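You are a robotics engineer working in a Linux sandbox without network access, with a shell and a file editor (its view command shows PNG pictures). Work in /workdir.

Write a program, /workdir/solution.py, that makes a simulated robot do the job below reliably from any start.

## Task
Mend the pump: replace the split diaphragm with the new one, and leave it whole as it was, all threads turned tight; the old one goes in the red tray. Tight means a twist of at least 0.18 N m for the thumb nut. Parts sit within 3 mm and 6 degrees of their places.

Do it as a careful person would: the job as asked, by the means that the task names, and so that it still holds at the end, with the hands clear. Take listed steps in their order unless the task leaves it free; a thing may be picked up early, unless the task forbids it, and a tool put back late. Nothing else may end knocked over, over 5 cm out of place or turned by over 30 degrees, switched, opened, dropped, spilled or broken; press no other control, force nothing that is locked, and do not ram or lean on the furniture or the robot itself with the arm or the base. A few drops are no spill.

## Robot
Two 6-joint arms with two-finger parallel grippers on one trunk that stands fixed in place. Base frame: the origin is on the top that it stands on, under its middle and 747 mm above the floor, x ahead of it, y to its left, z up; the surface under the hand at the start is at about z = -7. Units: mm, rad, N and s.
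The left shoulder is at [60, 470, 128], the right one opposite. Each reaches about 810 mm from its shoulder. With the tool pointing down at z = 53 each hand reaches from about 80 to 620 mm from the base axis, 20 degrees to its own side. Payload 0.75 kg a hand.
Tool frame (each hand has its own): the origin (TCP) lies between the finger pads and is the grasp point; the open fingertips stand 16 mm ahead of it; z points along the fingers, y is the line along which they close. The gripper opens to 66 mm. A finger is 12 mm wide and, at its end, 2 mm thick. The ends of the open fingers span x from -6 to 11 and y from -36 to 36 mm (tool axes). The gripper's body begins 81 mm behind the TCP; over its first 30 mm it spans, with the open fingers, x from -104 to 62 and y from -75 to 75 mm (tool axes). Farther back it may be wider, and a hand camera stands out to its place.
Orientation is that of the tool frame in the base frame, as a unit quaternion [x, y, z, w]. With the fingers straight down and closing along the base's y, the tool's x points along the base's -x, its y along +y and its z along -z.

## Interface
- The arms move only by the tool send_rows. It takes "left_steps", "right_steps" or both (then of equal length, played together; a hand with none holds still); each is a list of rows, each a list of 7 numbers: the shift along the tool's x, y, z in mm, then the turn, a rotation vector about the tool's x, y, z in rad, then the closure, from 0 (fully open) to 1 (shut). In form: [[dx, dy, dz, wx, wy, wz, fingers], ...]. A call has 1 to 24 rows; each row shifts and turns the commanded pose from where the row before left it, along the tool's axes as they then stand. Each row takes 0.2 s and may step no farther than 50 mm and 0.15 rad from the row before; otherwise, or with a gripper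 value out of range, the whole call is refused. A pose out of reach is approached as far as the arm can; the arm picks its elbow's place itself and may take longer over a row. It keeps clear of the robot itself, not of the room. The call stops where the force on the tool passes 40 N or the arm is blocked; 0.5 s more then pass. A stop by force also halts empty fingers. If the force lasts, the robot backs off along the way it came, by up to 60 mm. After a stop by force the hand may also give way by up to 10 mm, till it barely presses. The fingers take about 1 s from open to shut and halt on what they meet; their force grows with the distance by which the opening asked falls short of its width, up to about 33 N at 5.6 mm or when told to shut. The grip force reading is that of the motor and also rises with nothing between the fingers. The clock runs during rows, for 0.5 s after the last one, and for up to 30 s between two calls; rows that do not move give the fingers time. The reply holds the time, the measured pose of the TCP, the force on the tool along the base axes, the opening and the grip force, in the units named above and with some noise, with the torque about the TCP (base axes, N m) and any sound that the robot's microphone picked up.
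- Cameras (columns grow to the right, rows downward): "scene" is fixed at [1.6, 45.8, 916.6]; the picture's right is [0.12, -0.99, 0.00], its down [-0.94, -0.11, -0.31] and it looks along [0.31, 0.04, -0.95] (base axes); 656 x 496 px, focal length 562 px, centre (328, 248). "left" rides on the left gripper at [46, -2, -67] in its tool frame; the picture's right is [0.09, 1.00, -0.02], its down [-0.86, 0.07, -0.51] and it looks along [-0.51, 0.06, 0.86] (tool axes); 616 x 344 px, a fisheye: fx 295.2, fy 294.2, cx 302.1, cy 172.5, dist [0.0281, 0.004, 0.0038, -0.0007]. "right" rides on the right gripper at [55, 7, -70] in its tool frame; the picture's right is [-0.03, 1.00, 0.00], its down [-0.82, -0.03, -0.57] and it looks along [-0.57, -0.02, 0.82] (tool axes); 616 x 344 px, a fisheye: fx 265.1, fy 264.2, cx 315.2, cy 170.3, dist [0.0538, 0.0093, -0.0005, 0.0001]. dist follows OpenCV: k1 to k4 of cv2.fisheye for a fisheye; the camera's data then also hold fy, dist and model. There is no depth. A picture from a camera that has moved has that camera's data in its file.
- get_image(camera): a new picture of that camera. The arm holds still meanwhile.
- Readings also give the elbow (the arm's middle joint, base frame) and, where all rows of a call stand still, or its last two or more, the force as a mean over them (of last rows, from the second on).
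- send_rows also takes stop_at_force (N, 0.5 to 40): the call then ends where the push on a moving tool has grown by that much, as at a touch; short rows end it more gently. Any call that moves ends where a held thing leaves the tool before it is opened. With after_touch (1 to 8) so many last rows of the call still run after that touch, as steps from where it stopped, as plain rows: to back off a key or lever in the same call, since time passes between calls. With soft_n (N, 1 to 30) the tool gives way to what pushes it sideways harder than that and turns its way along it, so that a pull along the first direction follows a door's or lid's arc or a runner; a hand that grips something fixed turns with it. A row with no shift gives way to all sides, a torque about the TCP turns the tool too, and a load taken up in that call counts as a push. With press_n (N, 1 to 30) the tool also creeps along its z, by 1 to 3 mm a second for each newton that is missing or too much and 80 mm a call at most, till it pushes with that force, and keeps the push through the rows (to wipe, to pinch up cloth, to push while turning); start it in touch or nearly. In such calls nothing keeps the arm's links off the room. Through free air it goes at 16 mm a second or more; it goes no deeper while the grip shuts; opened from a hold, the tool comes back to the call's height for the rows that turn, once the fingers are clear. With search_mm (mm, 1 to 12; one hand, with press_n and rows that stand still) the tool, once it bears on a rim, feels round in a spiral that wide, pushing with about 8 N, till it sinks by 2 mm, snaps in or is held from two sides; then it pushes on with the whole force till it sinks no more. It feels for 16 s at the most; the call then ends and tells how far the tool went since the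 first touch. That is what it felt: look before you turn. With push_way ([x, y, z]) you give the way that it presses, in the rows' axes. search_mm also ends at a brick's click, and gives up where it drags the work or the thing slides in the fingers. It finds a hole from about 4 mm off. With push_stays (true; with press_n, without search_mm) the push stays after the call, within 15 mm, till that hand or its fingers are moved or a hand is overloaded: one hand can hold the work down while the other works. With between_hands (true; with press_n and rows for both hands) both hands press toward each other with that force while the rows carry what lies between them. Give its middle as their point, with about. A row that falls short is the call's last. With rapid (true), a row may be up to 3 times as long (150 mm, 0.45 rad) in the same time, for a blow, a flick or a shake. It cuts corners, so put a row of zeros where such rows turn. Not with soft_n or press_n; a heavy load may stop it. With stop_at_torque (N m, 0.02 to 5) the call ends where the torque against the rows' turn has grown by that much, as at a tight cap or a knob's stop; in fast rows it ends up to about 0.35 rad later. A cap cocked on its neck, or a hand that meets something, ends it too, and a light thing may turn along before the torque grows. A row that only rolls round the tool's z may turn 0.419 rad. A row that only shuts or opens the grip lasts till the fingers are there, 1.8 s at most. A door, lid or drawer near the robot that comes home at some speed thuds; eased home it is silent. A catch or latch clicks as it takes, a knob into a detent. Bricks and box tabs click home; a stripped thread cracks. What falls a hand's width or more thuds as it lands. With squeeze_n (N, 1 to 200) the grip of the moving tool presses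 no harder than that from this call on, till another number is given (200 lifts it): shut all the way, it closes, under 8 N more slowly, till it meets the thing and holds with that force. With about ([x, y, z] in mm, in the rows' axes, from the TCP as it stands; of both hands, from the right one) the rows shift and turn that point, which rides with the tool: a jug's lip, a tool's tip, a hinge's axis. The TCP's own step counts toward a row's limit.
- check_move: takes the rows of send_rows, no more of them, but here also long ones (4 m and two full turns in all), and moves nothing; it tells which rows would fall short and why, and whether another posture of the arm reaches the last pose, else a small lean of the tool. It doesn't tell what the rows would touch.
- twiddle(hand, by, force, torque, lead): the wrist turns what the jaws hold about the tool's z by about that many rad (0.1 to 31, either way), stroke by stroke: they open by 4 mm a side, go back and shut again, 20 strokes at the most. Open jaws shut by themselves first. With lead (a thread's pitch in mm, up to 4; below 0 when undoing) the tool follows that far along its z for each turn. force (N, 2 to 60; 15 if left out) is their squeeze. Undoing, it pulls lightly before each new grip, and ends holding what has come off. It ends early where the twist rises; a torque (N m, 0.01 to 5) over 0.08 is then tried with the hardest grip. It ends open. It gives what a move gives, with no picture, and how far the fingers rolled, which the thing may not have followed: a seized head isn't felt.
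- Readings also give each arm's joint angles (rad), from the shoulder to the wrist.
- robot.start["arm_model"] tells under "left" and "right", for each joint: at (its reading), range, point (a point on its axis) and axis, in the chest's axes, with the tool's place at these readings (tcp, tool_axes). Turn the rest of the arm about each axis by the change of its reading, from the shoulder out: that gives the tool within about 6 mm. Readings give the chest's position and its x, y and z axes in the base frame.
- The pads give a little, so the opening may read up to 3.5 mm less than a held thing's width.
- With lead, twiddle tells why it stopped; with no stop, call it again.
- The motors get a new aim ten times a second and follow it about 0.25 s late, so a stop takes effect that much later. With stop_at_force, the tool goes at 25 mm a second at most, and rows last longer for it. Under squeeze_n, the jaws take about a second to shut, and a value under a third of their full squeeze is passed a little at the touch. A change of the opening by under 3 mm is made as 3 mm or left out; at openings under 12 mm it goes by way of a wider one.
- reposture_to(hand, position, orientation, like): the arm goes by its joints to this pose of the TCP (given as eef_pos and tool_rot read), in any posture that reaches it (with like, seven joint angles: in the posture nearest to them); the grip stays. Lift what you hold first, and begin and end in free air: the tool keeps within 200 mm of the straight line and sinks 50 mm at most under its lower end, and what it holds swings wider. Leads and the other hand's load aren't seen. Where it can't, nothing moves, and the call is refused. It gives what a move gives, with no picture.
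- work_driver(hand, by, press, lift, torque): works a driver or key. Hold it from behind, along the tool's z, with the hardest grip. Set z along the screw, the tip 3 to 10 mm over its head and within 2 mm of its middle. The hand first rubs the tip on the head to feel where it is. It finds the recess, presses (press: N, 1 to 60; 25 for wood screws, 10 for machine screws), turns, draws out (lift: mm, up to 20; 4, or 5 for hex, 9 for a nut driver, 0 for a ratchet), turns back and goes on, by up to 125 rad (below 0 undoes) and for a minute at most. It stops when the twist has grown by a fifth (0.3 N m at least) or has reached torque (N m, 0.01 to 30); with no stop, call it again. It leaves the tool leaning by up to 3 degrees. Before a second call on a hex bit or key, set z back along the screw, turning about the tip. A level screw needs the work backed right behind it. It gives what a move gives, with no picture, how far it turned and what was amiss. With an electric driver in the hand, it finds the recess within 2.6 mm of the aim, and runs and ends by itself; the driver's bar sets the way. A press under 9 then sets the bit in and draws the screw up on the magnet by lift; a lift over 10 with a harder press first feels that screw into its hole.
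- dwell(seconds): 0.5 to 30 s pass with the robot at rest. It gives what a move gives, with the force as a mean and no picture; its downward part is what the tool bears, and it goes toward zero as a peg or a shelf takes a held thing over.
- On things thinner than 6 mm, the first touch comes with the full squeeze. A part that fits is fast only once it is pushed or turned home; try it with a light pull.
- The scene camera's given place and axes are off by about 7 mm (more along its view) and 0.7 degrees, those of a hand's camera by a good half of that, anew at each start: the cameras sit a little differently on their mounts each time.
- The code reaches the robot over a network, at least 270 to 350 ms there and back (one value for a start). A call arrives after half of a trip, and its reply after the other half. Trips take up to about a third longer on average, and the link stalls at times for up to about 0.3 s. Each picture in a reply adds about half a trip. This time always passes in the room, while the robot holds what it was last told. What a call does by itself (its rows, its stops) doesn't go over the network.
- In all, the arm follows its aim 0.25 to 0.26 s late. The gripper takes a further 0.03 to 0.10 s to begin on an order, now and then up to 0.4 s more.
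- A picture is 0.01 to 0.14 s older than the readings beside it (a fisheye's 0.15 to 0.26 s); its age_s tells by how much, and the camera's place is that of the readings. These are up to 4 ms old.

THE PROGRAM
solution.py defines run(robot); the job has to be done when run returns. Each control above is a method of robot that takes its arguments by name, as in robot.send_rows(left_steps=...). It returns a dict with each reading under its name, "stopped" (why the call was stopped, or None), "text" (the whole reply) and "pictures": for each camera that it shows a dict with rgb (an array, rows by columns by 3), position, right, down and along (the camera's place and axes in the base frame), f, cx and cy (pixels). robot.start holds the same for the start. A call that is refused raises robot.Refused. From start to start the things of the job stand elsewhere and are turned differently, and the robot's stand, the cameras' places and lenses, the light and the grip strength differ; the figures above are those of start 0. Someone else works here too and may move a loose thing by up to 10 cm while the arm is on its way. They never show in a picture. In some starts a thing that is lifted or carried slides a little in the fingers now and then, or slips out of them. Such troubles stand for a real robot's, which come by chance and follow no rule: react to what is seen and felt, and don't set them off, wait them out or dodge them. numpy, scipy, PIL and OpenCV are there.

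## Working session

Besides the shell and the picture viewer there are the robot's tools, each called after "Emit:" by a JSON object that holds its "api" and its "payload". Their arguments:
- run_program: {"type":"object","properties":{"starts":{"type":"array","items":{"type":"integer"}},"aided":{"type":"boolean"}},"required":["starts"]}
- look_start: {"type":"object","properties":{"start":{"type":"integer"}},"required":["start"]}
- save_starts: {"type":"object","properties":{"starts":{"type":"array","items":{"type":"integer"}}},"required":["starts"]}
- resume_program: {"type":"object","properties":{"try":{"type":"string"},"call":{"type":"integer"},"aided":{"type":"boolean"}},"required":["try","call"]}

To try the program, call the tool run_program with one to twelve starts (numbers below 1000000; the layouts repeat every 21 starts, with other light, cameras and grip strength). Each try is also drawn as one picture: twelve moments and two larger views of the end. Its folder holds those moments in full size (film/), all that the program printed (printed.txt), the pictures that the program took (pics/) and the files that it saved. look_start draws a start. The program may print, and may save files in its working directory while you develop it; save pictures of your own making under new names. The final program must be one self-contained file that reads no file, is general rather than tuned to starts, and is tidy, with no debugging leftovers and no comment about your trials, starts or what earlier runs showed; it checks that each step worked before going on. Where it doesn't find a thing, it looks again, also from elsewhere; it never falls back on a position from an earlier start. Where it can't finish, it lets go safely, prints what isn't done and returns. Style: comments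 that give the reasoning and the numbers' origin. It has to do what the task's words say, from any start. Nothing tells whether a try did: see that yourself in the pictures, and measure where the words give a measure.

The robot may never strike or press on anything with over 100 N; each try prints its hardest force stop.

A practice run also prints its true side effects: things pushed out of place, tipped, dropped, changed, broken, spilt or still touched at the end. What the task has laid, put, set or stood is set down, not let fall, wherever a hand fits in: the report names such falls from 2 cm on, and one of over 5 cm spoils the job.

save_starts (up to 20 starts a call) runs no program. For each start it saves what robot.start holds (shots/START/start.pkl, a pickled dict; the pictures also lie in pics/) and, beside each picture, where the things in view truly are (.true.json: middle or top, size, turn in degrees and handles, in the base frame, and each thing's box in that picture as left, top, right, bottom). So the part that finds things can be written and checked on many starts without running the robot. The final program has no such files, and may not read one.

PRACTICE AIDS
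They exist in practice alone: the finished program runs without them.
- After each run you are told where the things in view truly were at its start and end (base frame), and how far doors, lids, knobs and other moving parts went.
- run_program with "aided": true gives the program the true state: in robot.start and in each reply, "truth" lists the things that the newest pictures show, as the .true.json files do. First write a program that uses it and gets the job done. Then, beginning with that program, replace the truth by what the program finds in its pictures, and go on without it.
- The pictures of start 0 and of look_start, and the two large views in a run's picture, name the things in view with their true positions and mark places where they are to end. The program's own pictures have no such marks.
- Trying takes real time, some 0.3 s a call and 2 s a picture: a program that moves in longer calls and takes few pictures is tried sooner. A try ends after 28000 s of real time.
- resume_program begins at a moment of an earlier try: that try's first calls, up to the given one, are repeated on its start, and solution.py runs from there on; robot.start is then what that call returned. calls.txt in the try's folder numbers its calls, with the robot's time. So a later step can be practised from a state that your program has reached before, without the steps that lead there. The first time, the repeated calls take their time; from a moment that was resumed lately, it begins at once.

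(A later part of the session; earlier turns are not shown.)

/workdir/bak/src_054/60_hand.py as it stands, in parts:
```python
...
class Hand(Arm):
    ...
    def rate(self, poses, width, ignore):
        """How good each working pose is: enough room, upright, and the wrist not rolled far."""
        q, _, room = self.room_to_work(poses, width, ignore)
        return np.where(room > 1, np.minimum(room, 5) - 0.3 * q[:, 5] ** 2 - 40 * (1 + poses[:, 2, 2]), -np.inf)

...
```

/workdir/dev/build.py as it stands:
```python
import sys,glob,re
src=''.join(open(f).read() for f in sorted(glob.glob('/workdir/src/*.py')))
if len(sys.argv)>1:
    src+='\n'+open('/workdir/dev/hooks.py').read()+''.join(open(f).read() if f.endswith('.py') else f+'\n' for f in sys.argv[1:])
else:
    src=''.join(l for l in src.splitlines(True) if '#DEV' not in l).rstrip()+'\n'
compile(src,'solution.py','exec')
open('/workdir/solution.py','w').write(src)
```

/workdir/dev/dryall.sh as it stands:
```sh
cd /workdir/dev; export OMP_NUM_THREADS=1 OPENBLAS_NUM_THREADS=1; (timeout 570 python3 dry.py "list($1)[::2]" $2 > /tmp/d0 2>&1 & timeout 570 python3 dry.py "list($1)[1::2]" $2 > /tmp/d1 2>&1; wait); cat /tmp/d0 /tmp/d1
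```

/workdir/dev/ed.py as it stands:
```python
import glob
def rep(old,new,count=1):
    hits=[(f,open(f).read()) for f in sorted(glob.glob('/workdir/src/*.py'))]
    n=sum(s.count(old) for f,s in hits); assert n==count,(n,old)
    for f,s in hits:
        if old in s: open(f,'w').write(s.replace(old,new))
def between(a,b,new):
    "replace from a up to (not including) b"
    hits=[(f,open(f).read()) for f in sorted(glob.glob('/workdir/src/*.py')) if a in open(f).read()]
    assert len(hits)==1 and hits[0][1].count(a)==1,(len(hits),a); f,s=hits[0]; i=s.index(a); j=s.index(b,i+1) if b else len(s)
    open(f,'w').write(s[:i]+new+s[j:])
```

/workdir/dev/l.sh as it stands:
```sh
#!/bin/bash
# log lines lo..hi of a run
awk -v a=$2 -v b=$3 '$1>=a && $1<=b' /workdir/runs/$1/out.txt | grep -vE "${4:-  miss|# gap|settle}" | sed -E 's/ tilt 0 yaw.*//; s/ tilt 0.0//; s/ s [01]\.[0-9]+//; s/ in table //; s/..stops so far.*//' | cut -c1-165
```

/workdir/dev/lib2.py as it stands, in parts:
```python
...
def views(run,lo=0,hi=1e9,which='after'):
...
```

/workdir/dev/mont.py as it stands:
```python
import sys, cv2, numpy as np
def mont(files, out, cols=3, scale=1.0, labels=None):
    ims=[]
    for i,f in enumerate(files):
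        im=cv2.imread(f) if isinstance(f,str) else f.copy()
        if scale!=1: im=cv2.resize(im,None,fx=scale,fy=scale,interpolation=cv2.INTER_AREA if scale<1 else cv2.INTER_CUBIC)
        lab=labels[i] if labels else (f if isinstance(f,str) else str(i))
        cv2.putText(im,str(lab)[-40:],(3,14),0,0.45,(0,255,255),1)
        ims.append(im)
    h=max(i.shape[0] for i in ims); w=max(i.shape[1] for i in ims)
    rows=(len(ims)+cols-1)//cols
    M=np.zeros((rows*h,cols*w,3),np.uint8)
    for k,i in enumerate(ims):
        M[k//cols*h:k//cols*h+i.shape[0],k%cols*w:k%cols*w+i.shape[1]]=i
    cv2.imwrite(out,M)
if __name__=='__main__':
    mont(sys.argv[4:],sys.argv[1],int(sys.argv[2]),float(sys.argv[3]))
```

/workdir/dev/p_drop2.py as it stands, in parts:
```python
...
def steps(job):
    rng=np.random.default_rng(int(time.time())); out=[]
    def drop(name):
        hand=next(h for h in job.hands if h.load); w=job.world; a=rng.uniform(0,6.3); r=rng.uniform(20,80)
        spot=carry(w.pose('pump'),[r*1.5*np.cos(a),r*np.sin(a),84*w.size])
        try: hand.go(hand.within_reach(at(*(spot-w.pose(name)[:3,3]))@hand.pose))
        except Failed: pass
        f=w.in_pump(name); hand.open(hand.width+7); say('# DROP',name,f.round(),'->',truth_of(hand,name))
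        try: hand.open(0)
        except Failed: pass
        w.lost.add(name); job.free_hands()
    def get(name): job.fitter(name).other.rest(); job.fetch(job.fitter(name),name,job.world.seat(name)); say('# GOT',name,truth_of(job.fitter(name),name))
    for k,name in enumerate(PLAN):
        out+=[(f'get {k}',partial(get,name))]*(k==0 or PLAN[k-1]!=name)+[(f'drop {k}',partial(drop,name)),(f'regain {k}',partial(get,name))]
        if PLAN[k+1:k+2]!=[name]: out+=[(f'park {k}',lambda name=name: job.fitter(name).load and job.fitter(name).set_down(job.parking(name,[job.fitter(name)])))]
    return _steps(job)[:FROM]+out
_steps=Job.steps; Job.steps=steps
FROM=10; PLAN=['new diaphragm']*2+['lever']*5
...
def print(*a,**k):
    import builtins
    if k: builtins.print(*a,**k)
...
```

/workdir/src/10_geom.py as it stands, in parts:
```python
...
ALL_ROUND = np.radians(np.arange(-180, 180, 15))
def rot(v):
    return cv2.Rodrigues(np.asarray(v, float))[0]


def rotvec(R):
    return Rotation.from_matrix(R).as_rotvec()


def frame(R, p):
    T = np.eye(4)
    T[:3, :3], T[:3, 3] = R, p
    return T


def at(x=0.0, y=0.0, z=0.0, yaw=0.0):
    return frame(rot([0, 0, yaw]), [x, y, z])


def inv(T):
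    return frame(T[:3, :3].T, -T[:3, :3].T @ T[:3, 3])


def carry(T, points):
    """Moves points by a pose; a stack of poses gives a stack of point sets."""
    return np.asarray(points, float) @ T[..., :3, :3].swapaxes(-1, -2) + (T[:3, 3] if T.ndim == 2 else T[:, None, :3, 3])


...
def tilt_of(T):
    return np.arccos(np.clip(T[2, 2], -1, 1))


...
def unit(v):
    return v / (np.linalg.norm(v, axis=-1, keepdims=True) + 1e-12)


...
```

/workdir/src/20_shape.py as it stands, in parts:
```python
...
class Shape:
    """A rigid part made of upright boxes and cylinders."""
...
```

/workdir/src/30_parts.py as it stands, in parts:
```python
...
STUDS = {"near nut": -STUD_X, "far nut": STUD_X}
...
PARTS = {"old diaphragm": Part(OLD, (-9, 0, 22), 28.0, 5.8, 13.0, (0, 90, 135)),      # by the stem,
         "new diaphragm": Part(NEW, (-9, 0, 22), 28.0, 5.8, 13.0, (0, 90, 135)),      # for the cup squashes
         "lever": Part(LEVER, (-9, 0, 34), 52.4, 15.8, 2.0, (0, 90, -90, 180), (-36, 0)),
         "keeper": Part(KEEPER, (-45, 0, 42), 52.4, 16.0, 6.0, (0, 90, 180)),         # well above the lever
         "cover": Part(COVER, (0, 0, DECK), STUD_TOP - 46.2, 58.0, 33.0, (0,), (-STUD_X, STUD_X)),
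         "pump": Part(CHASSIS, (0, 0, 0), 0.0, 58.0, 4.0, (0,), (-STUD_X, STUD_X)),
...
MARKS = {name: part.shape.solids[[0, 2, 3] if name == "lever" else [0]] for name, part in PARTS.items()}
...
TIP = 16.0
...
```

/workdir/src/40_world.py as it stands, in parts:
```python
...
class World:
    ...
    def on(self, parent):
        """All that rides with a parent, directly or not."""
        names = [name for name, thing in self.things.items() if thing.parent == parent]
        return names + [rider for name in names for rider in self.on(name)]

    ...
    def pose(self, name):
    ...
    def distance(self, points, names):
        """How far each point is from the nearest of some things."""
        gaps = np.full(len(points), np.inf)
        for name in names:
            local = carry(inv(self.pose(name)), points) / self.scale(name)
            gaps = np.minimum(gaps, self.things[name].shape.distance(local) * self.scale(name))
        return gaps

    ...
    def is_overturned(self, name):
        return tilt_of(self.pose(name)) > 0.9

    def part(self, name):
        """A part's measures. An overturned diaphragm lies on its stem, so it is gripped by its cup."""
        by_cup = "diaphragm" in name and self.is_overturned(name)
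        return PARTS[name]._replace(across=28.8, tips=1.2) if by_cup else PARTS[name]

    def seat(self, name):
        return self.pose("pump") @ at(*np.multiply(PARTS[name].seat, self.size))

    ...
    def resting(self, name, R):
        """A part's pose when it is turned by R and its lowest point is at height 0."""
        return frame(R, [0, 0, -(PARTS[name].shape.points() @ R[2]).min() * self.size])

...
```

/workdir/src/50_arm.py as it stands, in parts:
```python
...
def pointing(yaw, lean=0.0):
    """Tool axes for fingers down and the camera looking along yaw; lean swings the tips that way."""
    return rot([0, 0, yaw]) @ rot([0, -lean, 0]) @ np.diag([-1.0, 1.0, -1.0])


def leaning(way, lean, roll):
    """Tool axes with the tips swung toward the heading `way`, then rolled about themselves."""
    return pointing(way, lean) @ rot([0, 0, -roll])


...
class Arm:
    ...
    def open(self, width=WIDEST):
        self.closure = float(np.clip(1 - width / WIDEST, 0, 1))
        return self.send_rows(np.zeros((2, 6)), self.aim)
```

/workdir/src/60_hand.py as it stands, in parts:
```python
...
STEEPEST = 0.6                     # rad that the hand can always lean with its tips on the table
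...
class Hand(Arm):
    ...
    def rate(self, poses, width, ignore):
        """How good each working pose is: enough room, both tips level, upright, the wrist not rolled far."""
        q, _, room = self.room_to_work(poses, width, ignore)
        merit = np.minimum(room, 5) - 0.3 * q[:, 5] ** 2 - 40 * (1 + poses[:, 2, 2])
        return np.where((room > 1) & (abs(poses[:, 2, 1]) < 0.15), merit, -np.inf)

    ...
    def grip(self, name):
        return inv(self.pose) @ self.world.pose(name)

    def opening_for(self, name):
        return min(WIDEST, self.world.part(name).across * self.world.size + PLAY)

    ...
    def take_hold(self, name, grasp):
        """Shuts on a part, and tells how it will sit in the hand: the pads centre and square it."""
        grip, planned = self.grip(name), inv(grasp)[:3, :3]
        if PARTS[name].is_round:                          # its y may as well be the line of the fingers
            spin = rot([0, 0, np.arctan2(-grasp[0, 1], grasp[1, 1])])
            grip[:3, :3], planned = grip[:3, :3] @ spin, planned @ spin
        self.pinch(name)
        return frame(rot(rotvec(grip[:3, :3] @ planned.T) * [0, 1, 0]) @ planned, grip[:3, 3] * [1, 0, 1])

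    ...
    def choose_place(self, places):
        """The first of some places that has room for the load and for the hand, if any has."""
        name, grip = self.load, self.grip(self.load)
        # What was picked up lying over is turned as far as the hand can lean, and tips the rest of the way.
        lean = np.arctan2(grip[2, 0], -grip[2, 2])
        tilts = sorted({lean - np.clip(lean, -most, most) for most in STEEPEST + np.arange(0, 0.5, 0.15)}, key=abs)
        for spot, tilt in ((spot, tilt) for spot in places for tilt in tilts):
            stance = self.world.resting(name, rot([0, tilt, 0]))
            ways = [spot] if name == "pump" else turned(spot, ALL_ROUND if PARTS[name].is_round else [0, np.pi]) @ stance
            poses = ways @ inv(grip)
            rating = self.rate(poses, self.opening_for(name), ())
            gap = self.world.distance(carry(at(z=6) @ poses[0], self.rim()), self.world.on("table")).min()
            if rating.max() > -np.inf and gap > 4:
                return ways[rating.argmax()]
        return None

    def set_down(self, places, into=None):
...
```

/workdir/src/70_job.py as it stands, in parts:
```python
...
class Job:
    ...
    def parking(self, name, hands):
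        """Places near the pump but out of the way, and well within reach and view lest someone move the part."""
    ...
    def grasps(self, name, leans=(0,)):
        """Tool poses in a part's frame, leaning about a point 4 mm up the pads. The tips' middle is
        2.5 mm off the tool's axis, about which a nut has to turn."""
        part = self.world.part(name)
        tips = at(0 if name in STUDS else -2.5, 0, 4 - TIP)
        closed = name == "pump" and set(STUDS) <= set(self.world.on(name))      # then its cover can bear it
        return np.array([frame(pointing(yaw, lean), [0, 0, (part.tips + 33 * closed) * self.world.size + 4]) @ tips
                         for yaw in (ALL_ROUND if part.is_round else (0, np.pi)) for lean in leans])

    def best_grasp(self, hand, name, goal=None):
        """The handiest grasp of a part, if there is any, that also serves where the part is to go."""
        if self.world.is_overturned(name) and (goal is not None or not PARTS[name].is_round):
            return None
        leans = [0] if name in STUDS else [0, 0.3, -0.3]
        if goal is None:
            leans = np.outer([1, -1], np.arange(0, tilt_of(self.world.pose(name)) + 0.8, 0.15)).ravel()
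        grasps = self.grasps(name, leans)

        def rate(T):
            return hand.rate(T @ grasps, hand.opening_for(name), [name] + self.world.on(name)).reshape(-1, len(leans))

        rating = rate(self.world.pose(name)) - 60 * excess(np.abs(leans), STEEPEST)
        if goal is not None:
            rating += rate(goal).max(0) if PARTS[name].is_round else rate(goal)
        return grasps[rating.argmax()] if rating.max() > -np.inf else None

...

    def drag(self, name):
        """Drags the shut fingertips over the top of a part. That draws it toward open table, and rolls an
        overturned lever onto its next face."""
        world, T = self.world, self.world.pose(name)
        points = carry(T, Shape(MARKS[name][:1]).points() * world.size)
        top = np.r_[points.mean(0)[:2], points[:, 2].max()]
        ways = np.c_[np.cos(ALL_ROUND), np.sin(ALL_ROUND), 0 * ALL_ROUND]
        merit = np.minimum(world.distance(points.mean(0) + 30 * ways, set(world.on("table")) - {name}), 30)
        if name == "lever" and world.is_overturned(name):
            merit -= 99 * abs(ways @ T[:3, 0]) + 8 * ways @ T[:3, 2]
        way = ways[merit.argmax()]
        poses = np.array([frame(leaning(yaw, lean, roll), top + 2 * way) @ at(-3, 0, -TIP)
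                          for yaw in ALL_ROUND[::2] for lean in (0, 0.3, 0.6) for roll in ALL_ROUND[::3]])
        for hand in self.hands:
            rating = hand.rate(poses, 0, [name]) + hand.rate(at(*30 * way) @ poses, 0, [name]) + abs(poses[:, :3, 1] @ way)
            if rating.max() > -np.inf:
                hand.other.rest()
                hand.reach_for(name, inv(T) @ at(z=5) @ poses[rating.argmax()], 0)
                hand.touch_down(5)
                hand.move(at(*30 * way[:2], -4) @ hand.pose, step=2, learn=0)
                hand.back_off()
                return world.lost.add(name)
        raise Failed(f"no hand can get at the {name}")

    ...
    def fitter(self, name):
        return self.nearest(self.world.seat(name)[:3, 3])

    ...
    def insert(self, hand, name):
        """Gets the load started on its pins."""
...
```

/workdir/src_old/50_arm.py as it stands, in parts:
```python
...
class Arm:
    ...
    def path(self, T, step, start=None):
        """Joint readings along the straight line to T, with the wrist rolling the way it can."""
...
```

```bash
cd /workdir; grep -hE "DROP|FAILED|GOT|<drag.*|pinch|Halt" runs/060_start434/out.txt | sed -E 's/ F \[.*Mz \S+//' | cut -c1-150
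```

```text
361 828.4s l open<pinch 2 [318.3 278.8  26.8] w 1.6   
366 # GOT new diaphragm [([50.0, 158.0, 35.0], 1)]
370 # DROP new diaphragm [ 59. -32.  83.] -> [([68.0, -62.0, 10.0], 134)]
393 888.7s l open<pinch 2 [268.3  66.7  20.8] w 14.3   
421 947.8s l open<pinch 2 [268.  236.1  27. ] w 1.9   
426 # GOT new diaphragm [([13.0, 96.0, 38.0], 0)]
430 # DROP new diaphragm [49. 12. 84.] -> [([-11.0, 137.0, 11.0], 134)]
468 1058.5s l open<pinch 2 [252.9 282.1  21.2] w 14.0   
495 1113.8s l open<pinch 2 [286.9 322.4  27.2] w 1.9   
500 # GOT new diaphragm [([10.0, 191.0, 37.0], 1)]
517 1148.7s l open<pinch 2 [193.6  20.2  14.7] w 15.7   
522 # GOT lever [([10.0, -129.0, 36.0], 0)]
526 # DROP lever [-33.  -8.  84.] -> [([-77.0, -43.0, 9.0], 0)]
559 1237.2s l move<drag 18 [177.4  71.2  26.7] w 0.0   
583 1287.5s l move<drag 18 [178.1  89.   30.8] w 0.0   
607 1344.3s l move<drag 18 [202.6 109.9  24.4] w 0.0   
634 # FAILED the lever has moved
653 # FAILED the lever is not where it was
676 1512.5s l move<drag 18 [165.7  72.2  33.2] w 0.0   
700 1566.0s l move<drag 18 [203.2 106.3  31.1] w 0.0   
723 1618.0s l move<drag 18 [184.3  71.1  26.9] w 0.0   
746 1669.3s l move<drag 18 [186.7  69.8  30.8] w 0.0   
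777 1744.0s l move<drag 18 [173.4  44.   27.2] w 0.0   
884 # FAILED nowhere
```

```bash
cd /workdir && bash dev/l.sh 060_start434 545 780 "  miss|# gap|settle|search|examine|views|open<|rest" | awk '/see/ {k=$1; last[k]=$0; if(!(k in o)){o[k]=1; ord[++n]=k}; next} /drag|FAIL/ {ord[++n]="x" n; last["x" n]=$0} END{for(i=1;i<=n;i++){k=ord[i]; if(k ~ /^x/) print last["x" i]; else print last[k]}}' | sed -E 's/ Mz.*//; s/see lever//; s/\|u\| \S+//' | cut -c1-130 | head -42; python3 dev/mont.py view/a.jpg 3 0.35 $(ls runs/060_start434/ov/05{5,7,8}*.jpg runs/060_start434/ov/060*.jpg | sed -n '1,2p;6,7p;9,10p')
```

```text
549     0.79  at [171.8  66.3  12.1] yaw 119.7 tilt 179.6 | err [ 31.4 -62.9  -1.9]
552     0.91  at [136.2 128.6  -2. ] yaw -60.8 tilt 0.5 | err [-5.4  1.7 -1.9]
554     0.86  at [136.2 128.6  -2. ] yaw -60.9 tilt 0.6 | err [-5.4  1.7 -2. ]
559 1237.2s l move<drag 18 [177.4  71.2  26.7] F [-2.2  8.9 -0.2]
567     0.30  at [218.  151.6  51.7] yaw -15.8 in pump [-9.   0.  52.4] | err [78.7 42.  50.7] tilt 90 yaw -60.0
573     0.70  at [170.7  46.5  11.9] yaw 122.7 tilt 179.2 | err [ 33.5 -64.6  -3.1] tilt 90 yaw -60.0
576     1.00  at [139.9 113.4   5.7] yaw -60.7 tilt 89.5 | err [-4.8  1.1 -2.2] tilt 90 yaw -60.0
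578     1.00  at [140.  113.4   5.7] yaw -60.7 tilt 89.7 | err [-4.8  1.1 -2.3] tilt 90 yaw -60.0
583 1287.5s l move<drag 18 [178.1  89.   30.8] F [-0.9 -2.7  2.7]
591     0.16  at [218.1 151.6  51.6] yaw -15.8 in pump [-9.   0.  52.4] | err [59.8 35.  50.6] tilt 90 yaw -48.0
597     0.92  at [157.3 103.9  27.6] yaw -56.2 tilt 157.2 | err [  1.9 -13.5  12.7] tilt 90 yaw -48.0
600     1.00  at [158.8 121.5   5.7] yaw -49.2 tilt 90.3 | err [-4.3  1.  -2.3] tilt 90 yaw -48.0
602     1.00  at [158.8 121.5   5.7] yaw -49.1 tilt 90.4 | err [-4.3  0.9 -2.3] tilt 90 yaw -48.0
607 1344.3s l move<drag 18 [202.6 109.9  24.4] F [ 2.7 -4.9 -3.9]
615     0.17  at [218.  151.6  51.6] yaw -15.9 in pump [-9.   0.  52.4] | err [55.7 35.  47.6] tilt 50 yaw -37.0
629     0.73  at [171.2 120.4  34.3] yaw -60.8 tilt 129.4 | err [ 4.6  6.  19.7] tilt 50 yaw -37.0
632     0.13  at [178.2  57.5  -2. ] yaw 79.8 | err [ 17.  -60.8  -6. ] tilt 50 yaw -37.0
634     0.24  at [220.2  95.3  -2. ] yaw -176.4 | err [ 60.5 -21.6  -6. ] tilt 50 yaw -37.0
634 # FAILED the lever has moved
642     0.25  at [218.  151.6  51.6] yaw -15.8 in pump [-9.   0.  52.4] | err [55.7 35.  47.6] tilt 50 yaw -37.0
648     0.70  at [153.2 102.5  35. ] yaw -27.4 tilt 148.2 | err [ -9.8 -10.3  18.6] tilt 50 yaw -37.0
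651     0.43  at [154.2 108.4  -2. ] yaw -21.5 | err [-8.1 -8.2 -6. ] tilt 50 yaw -37.0
653     0.13  at [152.6  82.5  -2.1] yaw 22.3 | err [ -9.7 -35.   -6. ] tilt 50 yaw -37.0
653 # FAILED the lever is not where it was
661     0.29  at [217.9 151.5  51.6] yaw -15.9 in pump [-9.   0.  52.4] | err [55.6 34.9 47.6] tilt 50 yaw -37.0
667     0.73  at [215.5  81.4  35. ] yaw 145.7 tilt 154.2 | err [ 57.4 -38.6  18.3] tilt 50 yaw -37.0
670     0.88  at [160.7 122.6   3.9] yaw -38.6 tilt 61.2 | err [-5.2  1.6 -3.7] tilt 50 yaw -37.0
672     0.81  at [160.7 122.5   3.9] yaw -38.7 tilt 60.9 | err [-5.2  1.5 -3.7] tilt 50 yaw -37.0
676 1512.5s l move<drag 18 [165.7  72.2  33.2] F [-0.5  5.1  1.1]
684     0.15  at [218.  151.6  51.6] yaw -15.9 in pump [-9.   0.  52.4] | err [61.7 43.  50.6] tilt 90 yaw -37.0
690     0.92  at [208.  65.  11.] yaw 144.7 tilt 171.3 | err [ 54.3 -43.7  -4. ] tilt 90 yaw -37.0
693     1.00  at [155.  115.1   5.8] yaw -38.0 tilt 90.5 | err [-5.4  1.4 -2.2] tilt 90 yaw -37.0
695     0.95  at [155.  115.1   5.8] yaw -38.0 tilt 90.5 | err [-5.4  1.4 -2.2] tilt 90 yaw -37.0
700 1566.0s l move<drag 18 [203.2 106.3  31.1] F [-0.2 -4.4  2.4]
708     0.30  at [218.  151.6  51.5] yaw -15.9 in pump [-9.   0.  52.4] | err [48.7 36.  50.5] tilt 90 yaw -27.0
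714     0.75  at [164.2 115.2  12.5] yaw -27.2 tilt 171.2 | err [-4.6  0.8 -2.4] tilt 90 yaw -27.0
717     1.00  at [167.7 122.7   5.8] yaw -27.8 tilt 90.2 | err [-4.8  1.1 -2.2] tilt 90 yaw -27.0
719     1.00  at [167.7 122.7   5.8] yaw -27.8 tilt 90.5 | err [-4.7  1.1 -2.3] tilt 90 yaw -27.0
723 1618.0s l move<drag 18 [184.3  71.1  26.9] F [-0.4  4.4  0.8]
731     0.18  at [217.9 151.6  51.5] yaw -15.9 in pump [-9.   0.  52.4] | err [48.7 35.9 50.5] tilt 90 yaw -27.0
737     1.00  at [228.3  81.2  13. ] yaw 152.6 tilt 173.2 | err [ 61.8 -34.7  -1.9] tilt 90 yaw -27.0
740     1.00  at [168.1 122.2   5.8] yaw -28.0 tilt 90.5 | err [-4.4  0.6 -2.2] tilt 90 yaw -27.0
```

View /workdir/view/a.jpg

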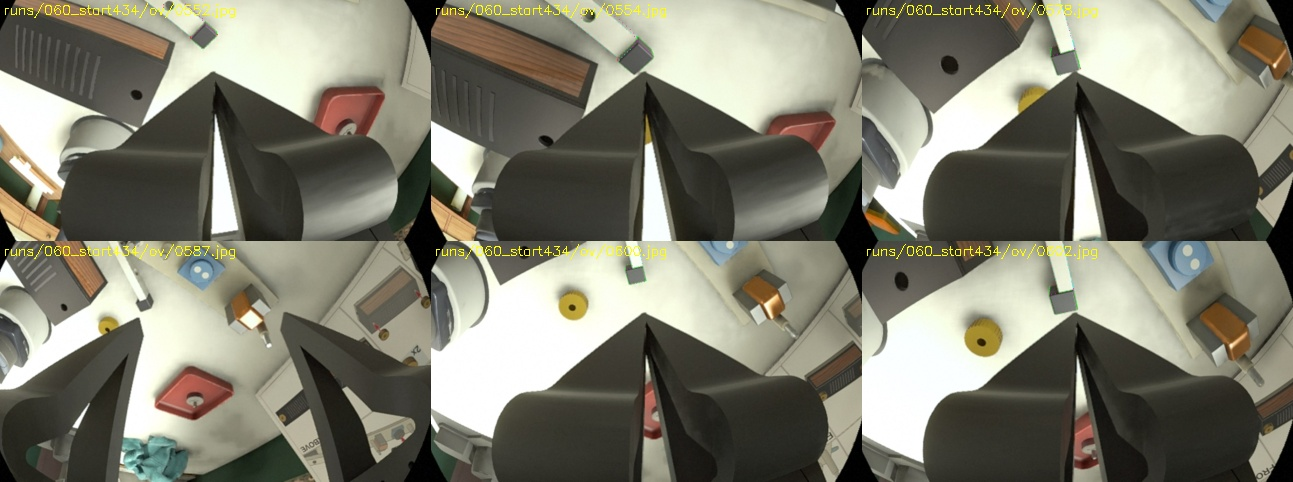

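```bash
cd /workdir/dev && cat > t6.py <<'E'
from lib2 import *
V=views('060_start434',550,800)
for n in (554,578,602,672,695,719,742,773):
    if n in V:
        w=V[n].w; T=w.pose('lever'); print(n,'z axis',T[:3,2].round(1),'magnet',carry(T,[35,0,7]).round(),'tail',carry(T,[-44,0,4]).round())
E
python3 t6.py; cd ..; bash dev/l.sh 060_start434 578 584 "  miss|# gap|see" | cut -c1-100; bash dev/l.sh 060_start434 719 724 "  miss|# gap|see" | cut -c1-100
```

```text
554 z axis [ 0. -0.  1.] magnet [153.  98.   5.] tail [115. 167.   2.]
578 z axis [-0.9 -0.5  0. ] magnet [151.  79.   6.] tail [115. 150.   6.]
602 z axis [-0.8 -0.7 -0. ] magnet [176.  90.   5.] tail [127. 152.   6.]
672 z axis [-0.5 -0.7  0.5] magnet [184.  96.   7.] tail [124. 147.   6.]
695 z axis [-0.6 -0.8 -0. ] magnet [178.  88.   5.] tail [118. 139.   6.]
719 z axis [-0.5 -0.9 -0. ] magnet [195. 100.   6.] tail [127. 140.   6.]
742 z axis [-0.5 -0.9 -0. ] magnet [196. 100.   6.] tail [127. 139.   6.]
773 z axis [0.5 0.9 0. ] magnet [187.  72.   5.] tail [254.  31.   6.]
579 1276.8s l move<reach_for 6 [156.4  76.6  34.2] F [ 1.3 -1.4  2.2] Mz 0.05 w 0.0   
580 1279.2s l home_in<settle 8 [153.4  76.3  34.9] F [0.7 3.2 1.2] Mz -0.01 w 0.0   
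581 1281.1s l sink<touch_down 5 [153.2  77.1  30.5] F [-0.9  6.5  2. ] Mz -0.05 w 0.0   
582 1283.0s l sink<touch_down 5 [153.3  76.7  30.5] F [-0.7  6.1  6.9] Mz -0.02 w 0.0   
583 1287.5s l move<drag 18 [178.1  89.   30.8] F [-0.9 -2.7  2.7] Mz 0.01 w 0.0   
584 1289.8s l move<back_off 7 [178.   89.6  74.9] F [ 1.1 -1.9 -2.5] Mz -0.01 w 0.0   
720 1609.8s l move<reach_for 6 [198.8  96.5  34.6] F [-0.3  2.1  0. ] Mz 0.01 w 0.0   
721 1611.7s l sink<touch_down 5 [198.7  96.3  31. ] F [-1.4  2.7  3.7] Mz 0.03 w 0.0   
722 1613.5s l sink<touch_down 5 [198.7  96.3  31. ] F [-0.7  1.9  7.3] Mz 0.03 w 0.0   
723 1618.0s l move<drag 18 [184.3  71.1  26.9] F [-0.4  4.4  0.8] Mz 0.03 w 0.0   
724 1620.2s l move<back_off 7 [184.1  71.8  69.7] F [-0.1 -0.2 -4.8] Mz -0.01 w 0.0   
```

```bash
cd /workdir && python3 - <<'E'
import sys; sys.path.insert(0,'dev')
from ed import *
between("    def part(self, name):","    def seat(self",'''    def handle(self, name):
        """How a part is gripped as it lies now: its width there, and the fingertips' frame in its own."""
        part, side_up = PARTS[name], self.pose(name)[2, 1]
        if "diaphragm" in name and self.is_overturned(name):     # it lies on its stem
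            return 28.8 * self.size, at(z=1.2)
        if name == "lever" and abs(side_up) > 0.6:
            return 8.0 * self.size, frame(rot([-np.sign(side_up) * np.pi / 2, 0, 0]), [0, 0, 4]) @ at(z=-1.5)
        closed = name == "pump" and set(STUDS) <= set(self.on(name))      # then its cover can bear it
        return part.across * self.size, at(z=(part.tips + 33 * closed) * self.size)

''')
rep("self.world.part(name).across * self.world.size","self.world.handle(name)[0]",2)
between("        part = self.world.part(name)\n","    def best_grasp",'''        middle = self.world.handle(name)[1] @ at(z=4)
        tips = at(0 if name in STUDS else -2.5, 0, 4 - TIP)
        return np.array([middle @ frame(pointing(yaw, lean), 0) @ tips
                         for yaw in (ALL_ROUND if PARTS[name].is_round else (0, np.pi)) for lean in leans])

''')
rep("if self.world.is_overturned(name) and (goal is not None or not PARTS[name].is_round):","if goal is not None and self.world.is_overturned(name):")
rep('''            return hand.rate(T @ grasps, hand.opening_for(name), [name] + self.world.on(name)).reshape(-1, len(leans))
''','''            merit = hand.rate(T @ grasps, hand.opening_for(name), [name] + self.world.on(name))
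            return np.where(abs((T @ grasps)[:, 2, 1]) < 0.15, merit, -np.inf).reshape(-1, len(leans))   # tips level
''')
rep('''enough room, both tips level, upright''','''enough room, upright''')
rep("np.where((room > 1) & (abs(poses[:, 2, 1]) < 0.15), merit, -np.inf)","np.where(room > 1, merit, -np.inf)")
rep('''        return frame(rot(rotvec(grip[:3, :3] @ planned.T) * [0, 1, 0]) @ planned, grip[:3, 3] * [1, 0, 1])''',
'''        grip[1, 3] = inv(grasp)[1, 3]
        return frame(rot(rotvec(grip[:3, :3] @ planned.T) * [0, 1, 0]) @ planned, grip[:3, 3])''')
between("        lean = np.arctan2(grip[2, 0]","            ways = [spot]",'''        lean, axis = np.pi - tilt_of(grip), unit(np.cross([0, 0, 1], grip[2, :3]))
        tilts = sorted({max(lean - most, 0) for most in STEEPEST + np.arange(0, 0.5, 0.07)})
        for spot, tilt in ((spot, tilt) for spot in places for tilt in tilts):
            stance = self.world.resting(name, rot(tilt * axis))
''')
between("    def drag(self","        poses = np.array([frame(leaning(yaw, lean, roll), top",'''    def drag(self, name):
        """Draws a part that the fingers can't get round toward open table, with their shut tips on its top."""
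        world, T = self.world, self.world.pose(name)
        points = carry(T, Shape(MARKS[name][:1]).points() * world.size)
        top = np.r_[points.mean(0)[:2], points[:, 2].max()]
        ways = 35 * np.c_[np.cos(ALL_ROUND), np.sin(ALL_ROUND), 0 * ALL_ROUND]
        way = ways[world.distance(T[:3, 3] + ways, set(world.on("table")) - {name}).argmax()]
''')
rep("top + 2 * way) @","top) @")
rep("hand.rate(at(*30 * way) @ poses, 0, [name]) + abs(poses[:, :3, 1] @ way)","hand.rate(at(*way) @ poses, 0, [name])")
rep("at(*30 * way[:2], -4)","at(*way[:2], -4)")
E
sed -i "s/^FROM=10; PLAN=.*/FROM=10; PLAN=['lever']*7/" dev/p_drop2.py; bash dev/dryall.sh "[0,8]"; python3 dev/build.py "MAXFAIL=8" dev/p_drop2.py
```

```text
0 [220.  36.] -74 n:l51/2.6^5 f:r13/6.0^8 k:l27@0^5 o:l22@40^8 n:l36/2.9^5 f:r50/3.4^5 537 147 66s
8 [336. 320.] -94 MOVE[200. 108.]-160 n:l41/3.9^5 f:r16/5.8^8 k:l24@0^8 o:r18@-31^5 n:l38/4.2^5 f:r26/3.7^5 MOVE[336. 320.]-94 577 162 59s
```

Emit:
{"api": "resume_program", "payload": {"try": "057_start434", "call": 351, "aided": true}}

```text
start 434: the program ran to its end; ended at 1258 s after 185 calls; force stops 0; side effects: none; picture: runs/061_start434/film.png
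truly, at the start (base frame, mm): air pump middle [226.0, 153.0, 36.0], turned -14.0 degrees; pump cover middle [232.0, 151.0, 37.0], turned -14.0 degrees; new diaphragm middle [317.0, 283.0, 11.0], turned 115.0 degrees; thumb nut middle [165.0, 169.0, 70.0], turned 167.0 degrees; thumb nut middle [299.0, 134.0, 70.0], turned 175.0 degrees; scrap top [301.0, -56.0, 4.0], turned -102.0 degrees; red tray middle [301.0, -56.0, 10.0], turned -102.0 degrees; air pump leaflet middle [491.0, 198.0, 133.0], turned -86.0 degrees; spares board middle [198.0, 357.0, 4.0], turned -141.0 degrees; orange towel middle [343.0, 593.0, 21.0], its own corners [[250.0, 604.0, 1.0], [290.0, 513.0, 1.0], [357.0, 473.0, 3.0], [437.0, 666.0, 1.0]], 23% lying open; teal t-shirt middle [316.0, -387.0, 35.0], its own corners (two of the hem, then the upper outer ends) [[339.0, -448.0, 1.0], [293.0, -396.0, 1.0], [329.0, -282.0, 1.0], [355.0, -364.0, 1.0]], the middle of its top edge [338.0, -372.0, 77.0], 17% lying open
truly, at the end (base frame, mm): air pump middle [225.0, 151.0, 36.0], turned -15.0 degrees; magnet arm middle [343.0, 255.0, 10.0], turned -29.0 degrees; pump cover middle [59.0, 133.0, 25.0], turned -44.0 degrees; new diaphragm middle [319.0, 284.0, 11.0], turned 114.0 degrees; arm keeper middle [235.0, 277.0, 7.0], turned 135.0 degrees; thumb nut middle [147.0, 38.0, 7.0], turned -145.0 degrees; thumb nut middle [76.0, 228.0, 7.0], turned -165.0 degrees; split diaphragm middle [309.0, -63.0, 15.0], turned 19.0 degrees; scrap top [301.0, -56.0, 4.0], turned -102.0 degrees; spares board middle [198.0, 357.0, 4.0], turned -141.0 degrees; teal t-shirt middle [316.0, -387.0, 35.0], its own corners (two of the hem, then the upper outer ends) [[339.0, -448.0, 1.0], [293.0, -396.0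, 1.0], [329.0, -282.0, 1.0], [355.0, -364.0, 1.0]], the middle of its top edge [338.0, -372.0, 77.0], 17% lying open; temple leaflet middle [290.0, -943.0, 133.0], turned -91.0 degrees; red tray middle [301.0, -56.0, 10.0], turned -102.0 degrees
```

```bash
cd /workdir; grep -hE "DROP|FAILED|GOT|<drag.*|pinch|Halt" runs/061_start434/out.txt | sed -E 's/ F \[.*Mz \S+//' | cut -c1-150
```

```text
362 831.1s l open<pinch 2 [193.   18.6  16.3] w 15.7   
367 # GOT lever [([8.0, -127.0, 33.0], 0)]
371 # DROP lever [-65. -62.  82.] -> [([-47.0, -61.0, 15.0], 9)]
404 922.6s l open<pinch 2 [161.9  90.7  20.1] w 15.7   
423 953.2s l open<pinch 2 [217.1  19.   16.4] w 15.7   
428 # GOT lever [([35.0, -119.0, 35.0], 0)]
432 # DROP lever [-33.  16.  85.] -> [([82.0, 136.0, 11.0], 174)]
536 # FAILED nowhere
```

```bash
cd /workdir && bash dev/l.sh 061_start434 440 480 "  miss|# gap|settle" | sed -E 's/ F \[.*//' | cut -c1-130 | grep -v "in pump" | head -44; python3 dev/mont.py view/a.jpg 3 0.35 $(ls runs/061_start434/ov/04{4,5,6}*.jpg | sed -n '5,10p')
```

```text
440 980.0s l go<views 7 [248.6  93.8 131.9]
441    see pump 0.86 |u| 1.0 at [226.8 147.6  -1.1] yaw -16.2 | err [-4.  -1.7 -0.8]
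441    see pump 0.81 |u| 0.8 at [226.9 147.6  -1.1] yaw -16.2 | err [-4.  -1.6 -0.8]
441    see pump 0.79 |u| 1.0 at [226.9 147.6  -1.1] yaw -16.3 | err [-4.  -1.6 -0.8]
441 # on pins lever 0.65 [-33.6  17.1   0. ]
442 983.3s l go<views 6 [221. 135. 117.]
444 987.2s l go<views 12 [222.  204.7 124.7]
446 991.5s l go<views 14 [186.1 222.  129.1]
447    see lever 0.75 |u| 5.0 at [168.5 126.   25.6] yaw 69.5 tilt 89.8 | err [-181.5 -127.8   15.5] tilt 174 yaw -29.0
447    see lever 0.77 |u| 0.3 at [168.1 126.2  25.4] yaw 68.7 tilt 89.3 | err [-181.9 -127.5   15.3] tilt 174 yaw -29.0
448 1001.8s l go<views 5 [195.  205.2 156.3]
449 # search 0.22 [346.8 206.1] -144.34
449 # search 0.21 [246.8 -23.9] -112.34
449 # search 0.21 [374.8 190.1] -92.34
449 # search 0.44 [152.9 143.6] 55.66
449 # search 0.41 [180.9 167.6] 39.66
449 # search 0.35 [280.9 137.6] -284.34
450 1007.4s l go<views 6 [323.8 241.3 127.3]
452 1011.1s l go<views 11 [305.9 213.8 121.5]
454 1016.2s l go<views 18 [335.3 161.5 130.4]
455 # search 0.2 [344.8 210.1] -152.34
455 # search 0.2 [344.8 210.1] -152.34
456 1025.9s l go<rest 16 [261.2 575.7 230.4]
457 1030.7s r go<views 19 [233.  -60.5 102.1]
459 1034.2s r go<views 10 [276.6 -41.8 106.2]
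461 1038.2s r go<views 13 [285.8 -12.  111.9]
462 # search 0.23 [244.8 -41.9] -104.34
462 # search 0.21 [246.8 -23.9] -104.34
462 # search 0.23 [244.8 -41.9] -104.34
462    see lever 0.75 |u| 0.2 at [ 234.  -107.6   29.3] yaw 70.3 tilt 92.0 | err [-116.1 -361.4   19.8] tilt 174 yaw -29.0
462 # search 0.21 [246.8 -23.9] -104.34
463 1049.8s r go<rest 24 [ 357.9 -382.2  198.3]
464 1053.1s r go<rest 12 [ 260.1 -577.4  234.9]
465 1056.6s l go<views 13 [345.5 225.5 120.2]
467 1060.2s l go<views 11 [341.4 169.8 121.7]
469 1064.5s l go<views 14 [373.  139.3 128.7]
471 1072.5s l go<views 9 [126.1 108.4 113.3]
473 1077.7s l go<views 18 [114.7 167.3 120.5]
475 1081.6s l go<views 12 [139.6 192.1 131.7]
476 # search 0.31 [166.9 135.6] -216.34
476    see lever 0.89 |u| 1.7 at [142.7 152.2   6.7] yaw 73.6 tilt 87.3 | err [-193.9 -106.    -2.7] tilt 174 yaw -29.0
476    see lever 0.74 |u| 0.7 at [142.4 152.3   6.8] yaw 73.7 tilt 88.9 | err [-194.2 -105.9   -2.8] tilt 174 yaw -29.0
476    see lever 0.94 |u| 0.3 at [185.6 195.4  25.3] yaw -118.6 tilt 155.2 | err [-155.   -56.2    9.5] tilt 174 yaw -29.0
476 # search 0.31 [166.9 135.6] -216.34
```

View /workdir/view/a.jpg

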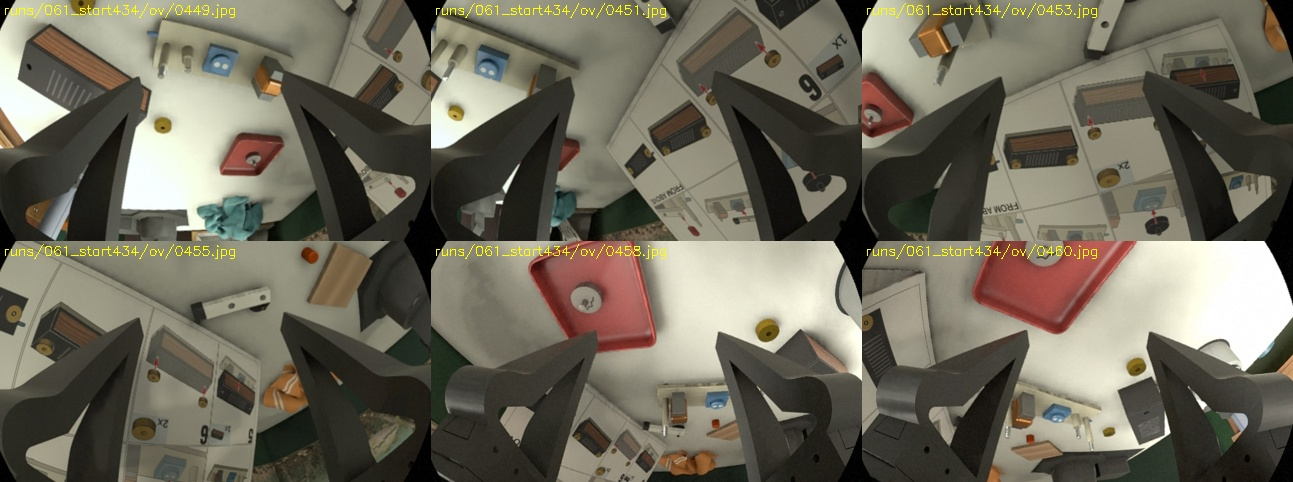

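```bash
cd /workdir && cp dev/p_drop2.py dev/p_get.py && python3 - <<'E'
s=open('/workdir/dev/p_get.py').read()
s=s.replace("    return _steps(job)[:FROM]+out","""    out=[]
    for k,name in enumerate(PLAN):
        out+=[(f'get {k}',partial(get,name)),(f'park {k}',lambda name=name: job.fitter(name).load and job.fitter(name).set_down(job.parking(name,[job.fitter(name)])))]
    return _steps(job)[:FROM]+out""").replace("FROM=10; PLAN=['lever']*7","FROM=8; PLAN=['lever','near nut','keeper','cover']")
open('/workdir/dev/p_get.py','w').write(s)
E
python3 dev/build.py "MAXFAIL=5" dev/p_get.py
```

```text
(no output)
```

Emit:
{"api": "resume_program", "payload": {"try": "058_start444", "call": 308, "aided": true}}

```text
start 444: the program ran to its end; ended at 955 s after 159 calls; force stops 0; side effects: none; picture: runs/062_start444/film.png
truly, at the start (base frame, mm): air pump middle [290.0, 70.0, 28.0], turned -164.0 degrees; pump cover middle [284.0, 69.0, 28.0], turned -164.0 degrees; new diaphragm middle [310.0, 224.0, 5.0], turned 176.0 degrees; thumb nut middle [346.0, 86.0, 58.0], turned -70.0 degrees; thumb nut middle [223.0, 51.0, 58.0], turned 131.0 degrees; scrap top [299.0, -142.0, -2.0], turned -5.0 degrees; red tray middle [299.0, -142.0, 4.0], turned -5.0 degrees; air pump leaflet middle [522.0, -106.0, 127.0], turned -105.0 degrees; spares board middle [503.0, 204.0, -2.0], turned 46.0 degrees; teal t-shirt middle [308.0, -492.0, 29.0], its own corners (two of the hem, then the upper outer ends) [[321.0, -555.0, -5.0], [284.0, -497.0, -5.0], [340.0, -390.0, -5.0], [352.0, -476.0, -5.0]], the middle of its top edge [333.0, -480.0, 71.0], 17% lying open; orange towel middle [509.0, 469.0, 15.0], its own corners [[420.0, 495.0,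 -5.0], [443.0, 399.0, -5.0], [501.0, 348.0, -3.0], [614.0, 523.0, -5.0]], 23% lying open
truly, at the end (base frame, mm): air pump middle [290.0, 71.0, 28.0], turned -162.0 degrees; magnet arm middle [433.0, 349.0, 1.0], turned 150.0 degrees; pump cover middle [361.0, 302.0, 17.0], turned 150.0 degrees; new diaphragm middle [310.0, 224.0, 5.0], turned 176.0 degrees; arm keeper middle [386.0, 201.0, 1.0], turned 121.0 degrees; thumb nut middle [223.0, 190.0, 0.0], turned -103.0 degrees; thumb nut middle [128.0, -22.0, 0.0], turned -2.0 degrees; split diaphragm middle [292.0, 72.0, 25.0], turned -162.0 degrees; scrap top [299.0, -142.0, -2.0], turned -5.0 degrees; teal t-shirt middle [308.0, -492.0, 29.0], its own corners (two of the hem, then the upper outer ends) [[321.0, -555.0, -5.0], [284.0, -497.0, -5.0], [340.0, -390.0, -5.0], [352.0, -476.0, -5.0]], the middle of its top edge [333.0, -480.0, 71.0], 17% lying open; orange towel middle [509.0, 469.0, 15.0], its own corners [[420.0, 495.0, -5.0], [443.0, 399.0, -5.0], [501.0, 348.0, -3.0], [614.0, 523.0, -5.0]], 23% lying open
```

Emit:
{"api": "resume_program", "payload": {"try": "058_start450", "call": 343, "aided": true}}

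```text
start 450: the program ran to its end; ended at 1265 s after 187 calls; force stops 0; side effects: none; picture: runs/063_start450/film.png
truly, at the start (base frame, mm): air pump middle [159.0, 75.0, 36.0], turned -80.0 degrees; pump cover middle [160.0, 69.0, 36.0], turned -80.0 degrees; new diaphragm middle [195.0, 264.0, 18.0], turned 99.0 degrees; thumb nut middle [147.0, 140.0, 69.0], turned -80.0 degrees; thumb nut middle [172.0, -2.0, 70.0], turned -153.0 degrees; scrap top [257.0, -109.0, 1.0], turned 35.0 degrees; air pump leaflet middle [468.0, 150.0, 130.0], turned -78.0 degrees; red tray middle [257.0, -109.0, 8.0], turned 35.0 degrees; spares board middle [210.0, 258.0, 2.0], turned -104.0 degrees; orange towel middle [297.0, 515.0, 19.0], its own corners [[204.0, 517.0, -2.0], [252.0, 430.0, -2.0], [322.0, 397.0, 0.0], [383.0, 597.0, -2.0]], 23% lying open
truly, at the end (base frame, mm): air pump middle [158.0, 76.0, 36.0], turned -80.0 degrees; magnet arm middle [109.0, 212.0, 44.0], turned -133.0 degrees; pump cover middle [246.0, 96.0, 30.0], turned -68.0 degrees; new diaphragm middle [195.0, 264.0, 18.0], turned 99.0 degrees; thumb nut middle [201.0, 135.0, 4.0], turned -6.0 degrees; thumb nut middle [171.0, -41.0, 4.0], turned -129.0 degrees; split diaphragm middle [158.0, 79.0, 33.0], turned -80.0 degrees; scrap top [257.0, -109.0, 1.0], turned 35.0 degrees; orange towel middle [297.0, 515.0, 19.0], its own corners [[204.0, 517.0, -2.0], [252.0, 430.0, -2.0], [322.0, 397.0, 0.0], [383.0, 597.0, -2.0]], 23% lying open; spares board middle [210.0, 258.0, 2.0], turned -104.0 degrees; teal t-shirt middle [367.0, -463.0, 32.0], its own corners (two of the hem, then the upper outer ends) [[397.0, -521.0, -1.0], [346.0, -474.0, -1.0],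 [370.0, -357.0, -1.0], [405.0, -436.0, -2.0]], the middle of its top edge [388.0, -446.0, 74.0], 17% lying open; air pump leaflet middle [470.0, 146.0, 130.0], turned -78.0 degrees
```

```bash
cd /workdir; grep -hE "DROP|FAILED|GOT|<drag.*|pinch|END" runs/06[23]_*/out.txt | sed -E 's/ F \[.*Mz \S+//' | cut -c1-150
```

```text
312 # FAILED the lever is not where it was
331 # FAILED the lever is not where it was
352 772.0s l open<pinch 2 [320.9 131.5  15. ] w 6.9   
385 835.1s l open<pinch 2 [155.3  56.2   9.8] w 14.5   
390 # GOT lever [([123.0, -38.0, 31.0], 1)]
407 870.7s l open<pinch 2 [240.8 191.5  12.2] w 21.9   
412 # GOT near nut [([2.0, -137.0, 32.0], 0), ([176.0, 36.0, 7.0], 0)]
429 900.9s l open<pinch 2 [372.9 202.8  14.5] w 14.0   
434 # GOT keeper [([-124.0, -111.0, 32.0], 0)]
451 931.5s l open<pinch 2 [369.8 299.1  42.1] w 53.6   
456 # GOT cover [([-149.0, -200.0, 48.0], 1)]
467 ## END t 954.4 cpu 33
347 # FAILED the lever is not where it was
388 884.8s l open<pinch 2 [ 48.9 150.4  18.6] w 16.5   
417 945.2s l open<pinch 2 [307.6 160.6  15.4] w 16.5   
530 # FAILED nowhere
530 ## END t 1264.8 cpu 153
```

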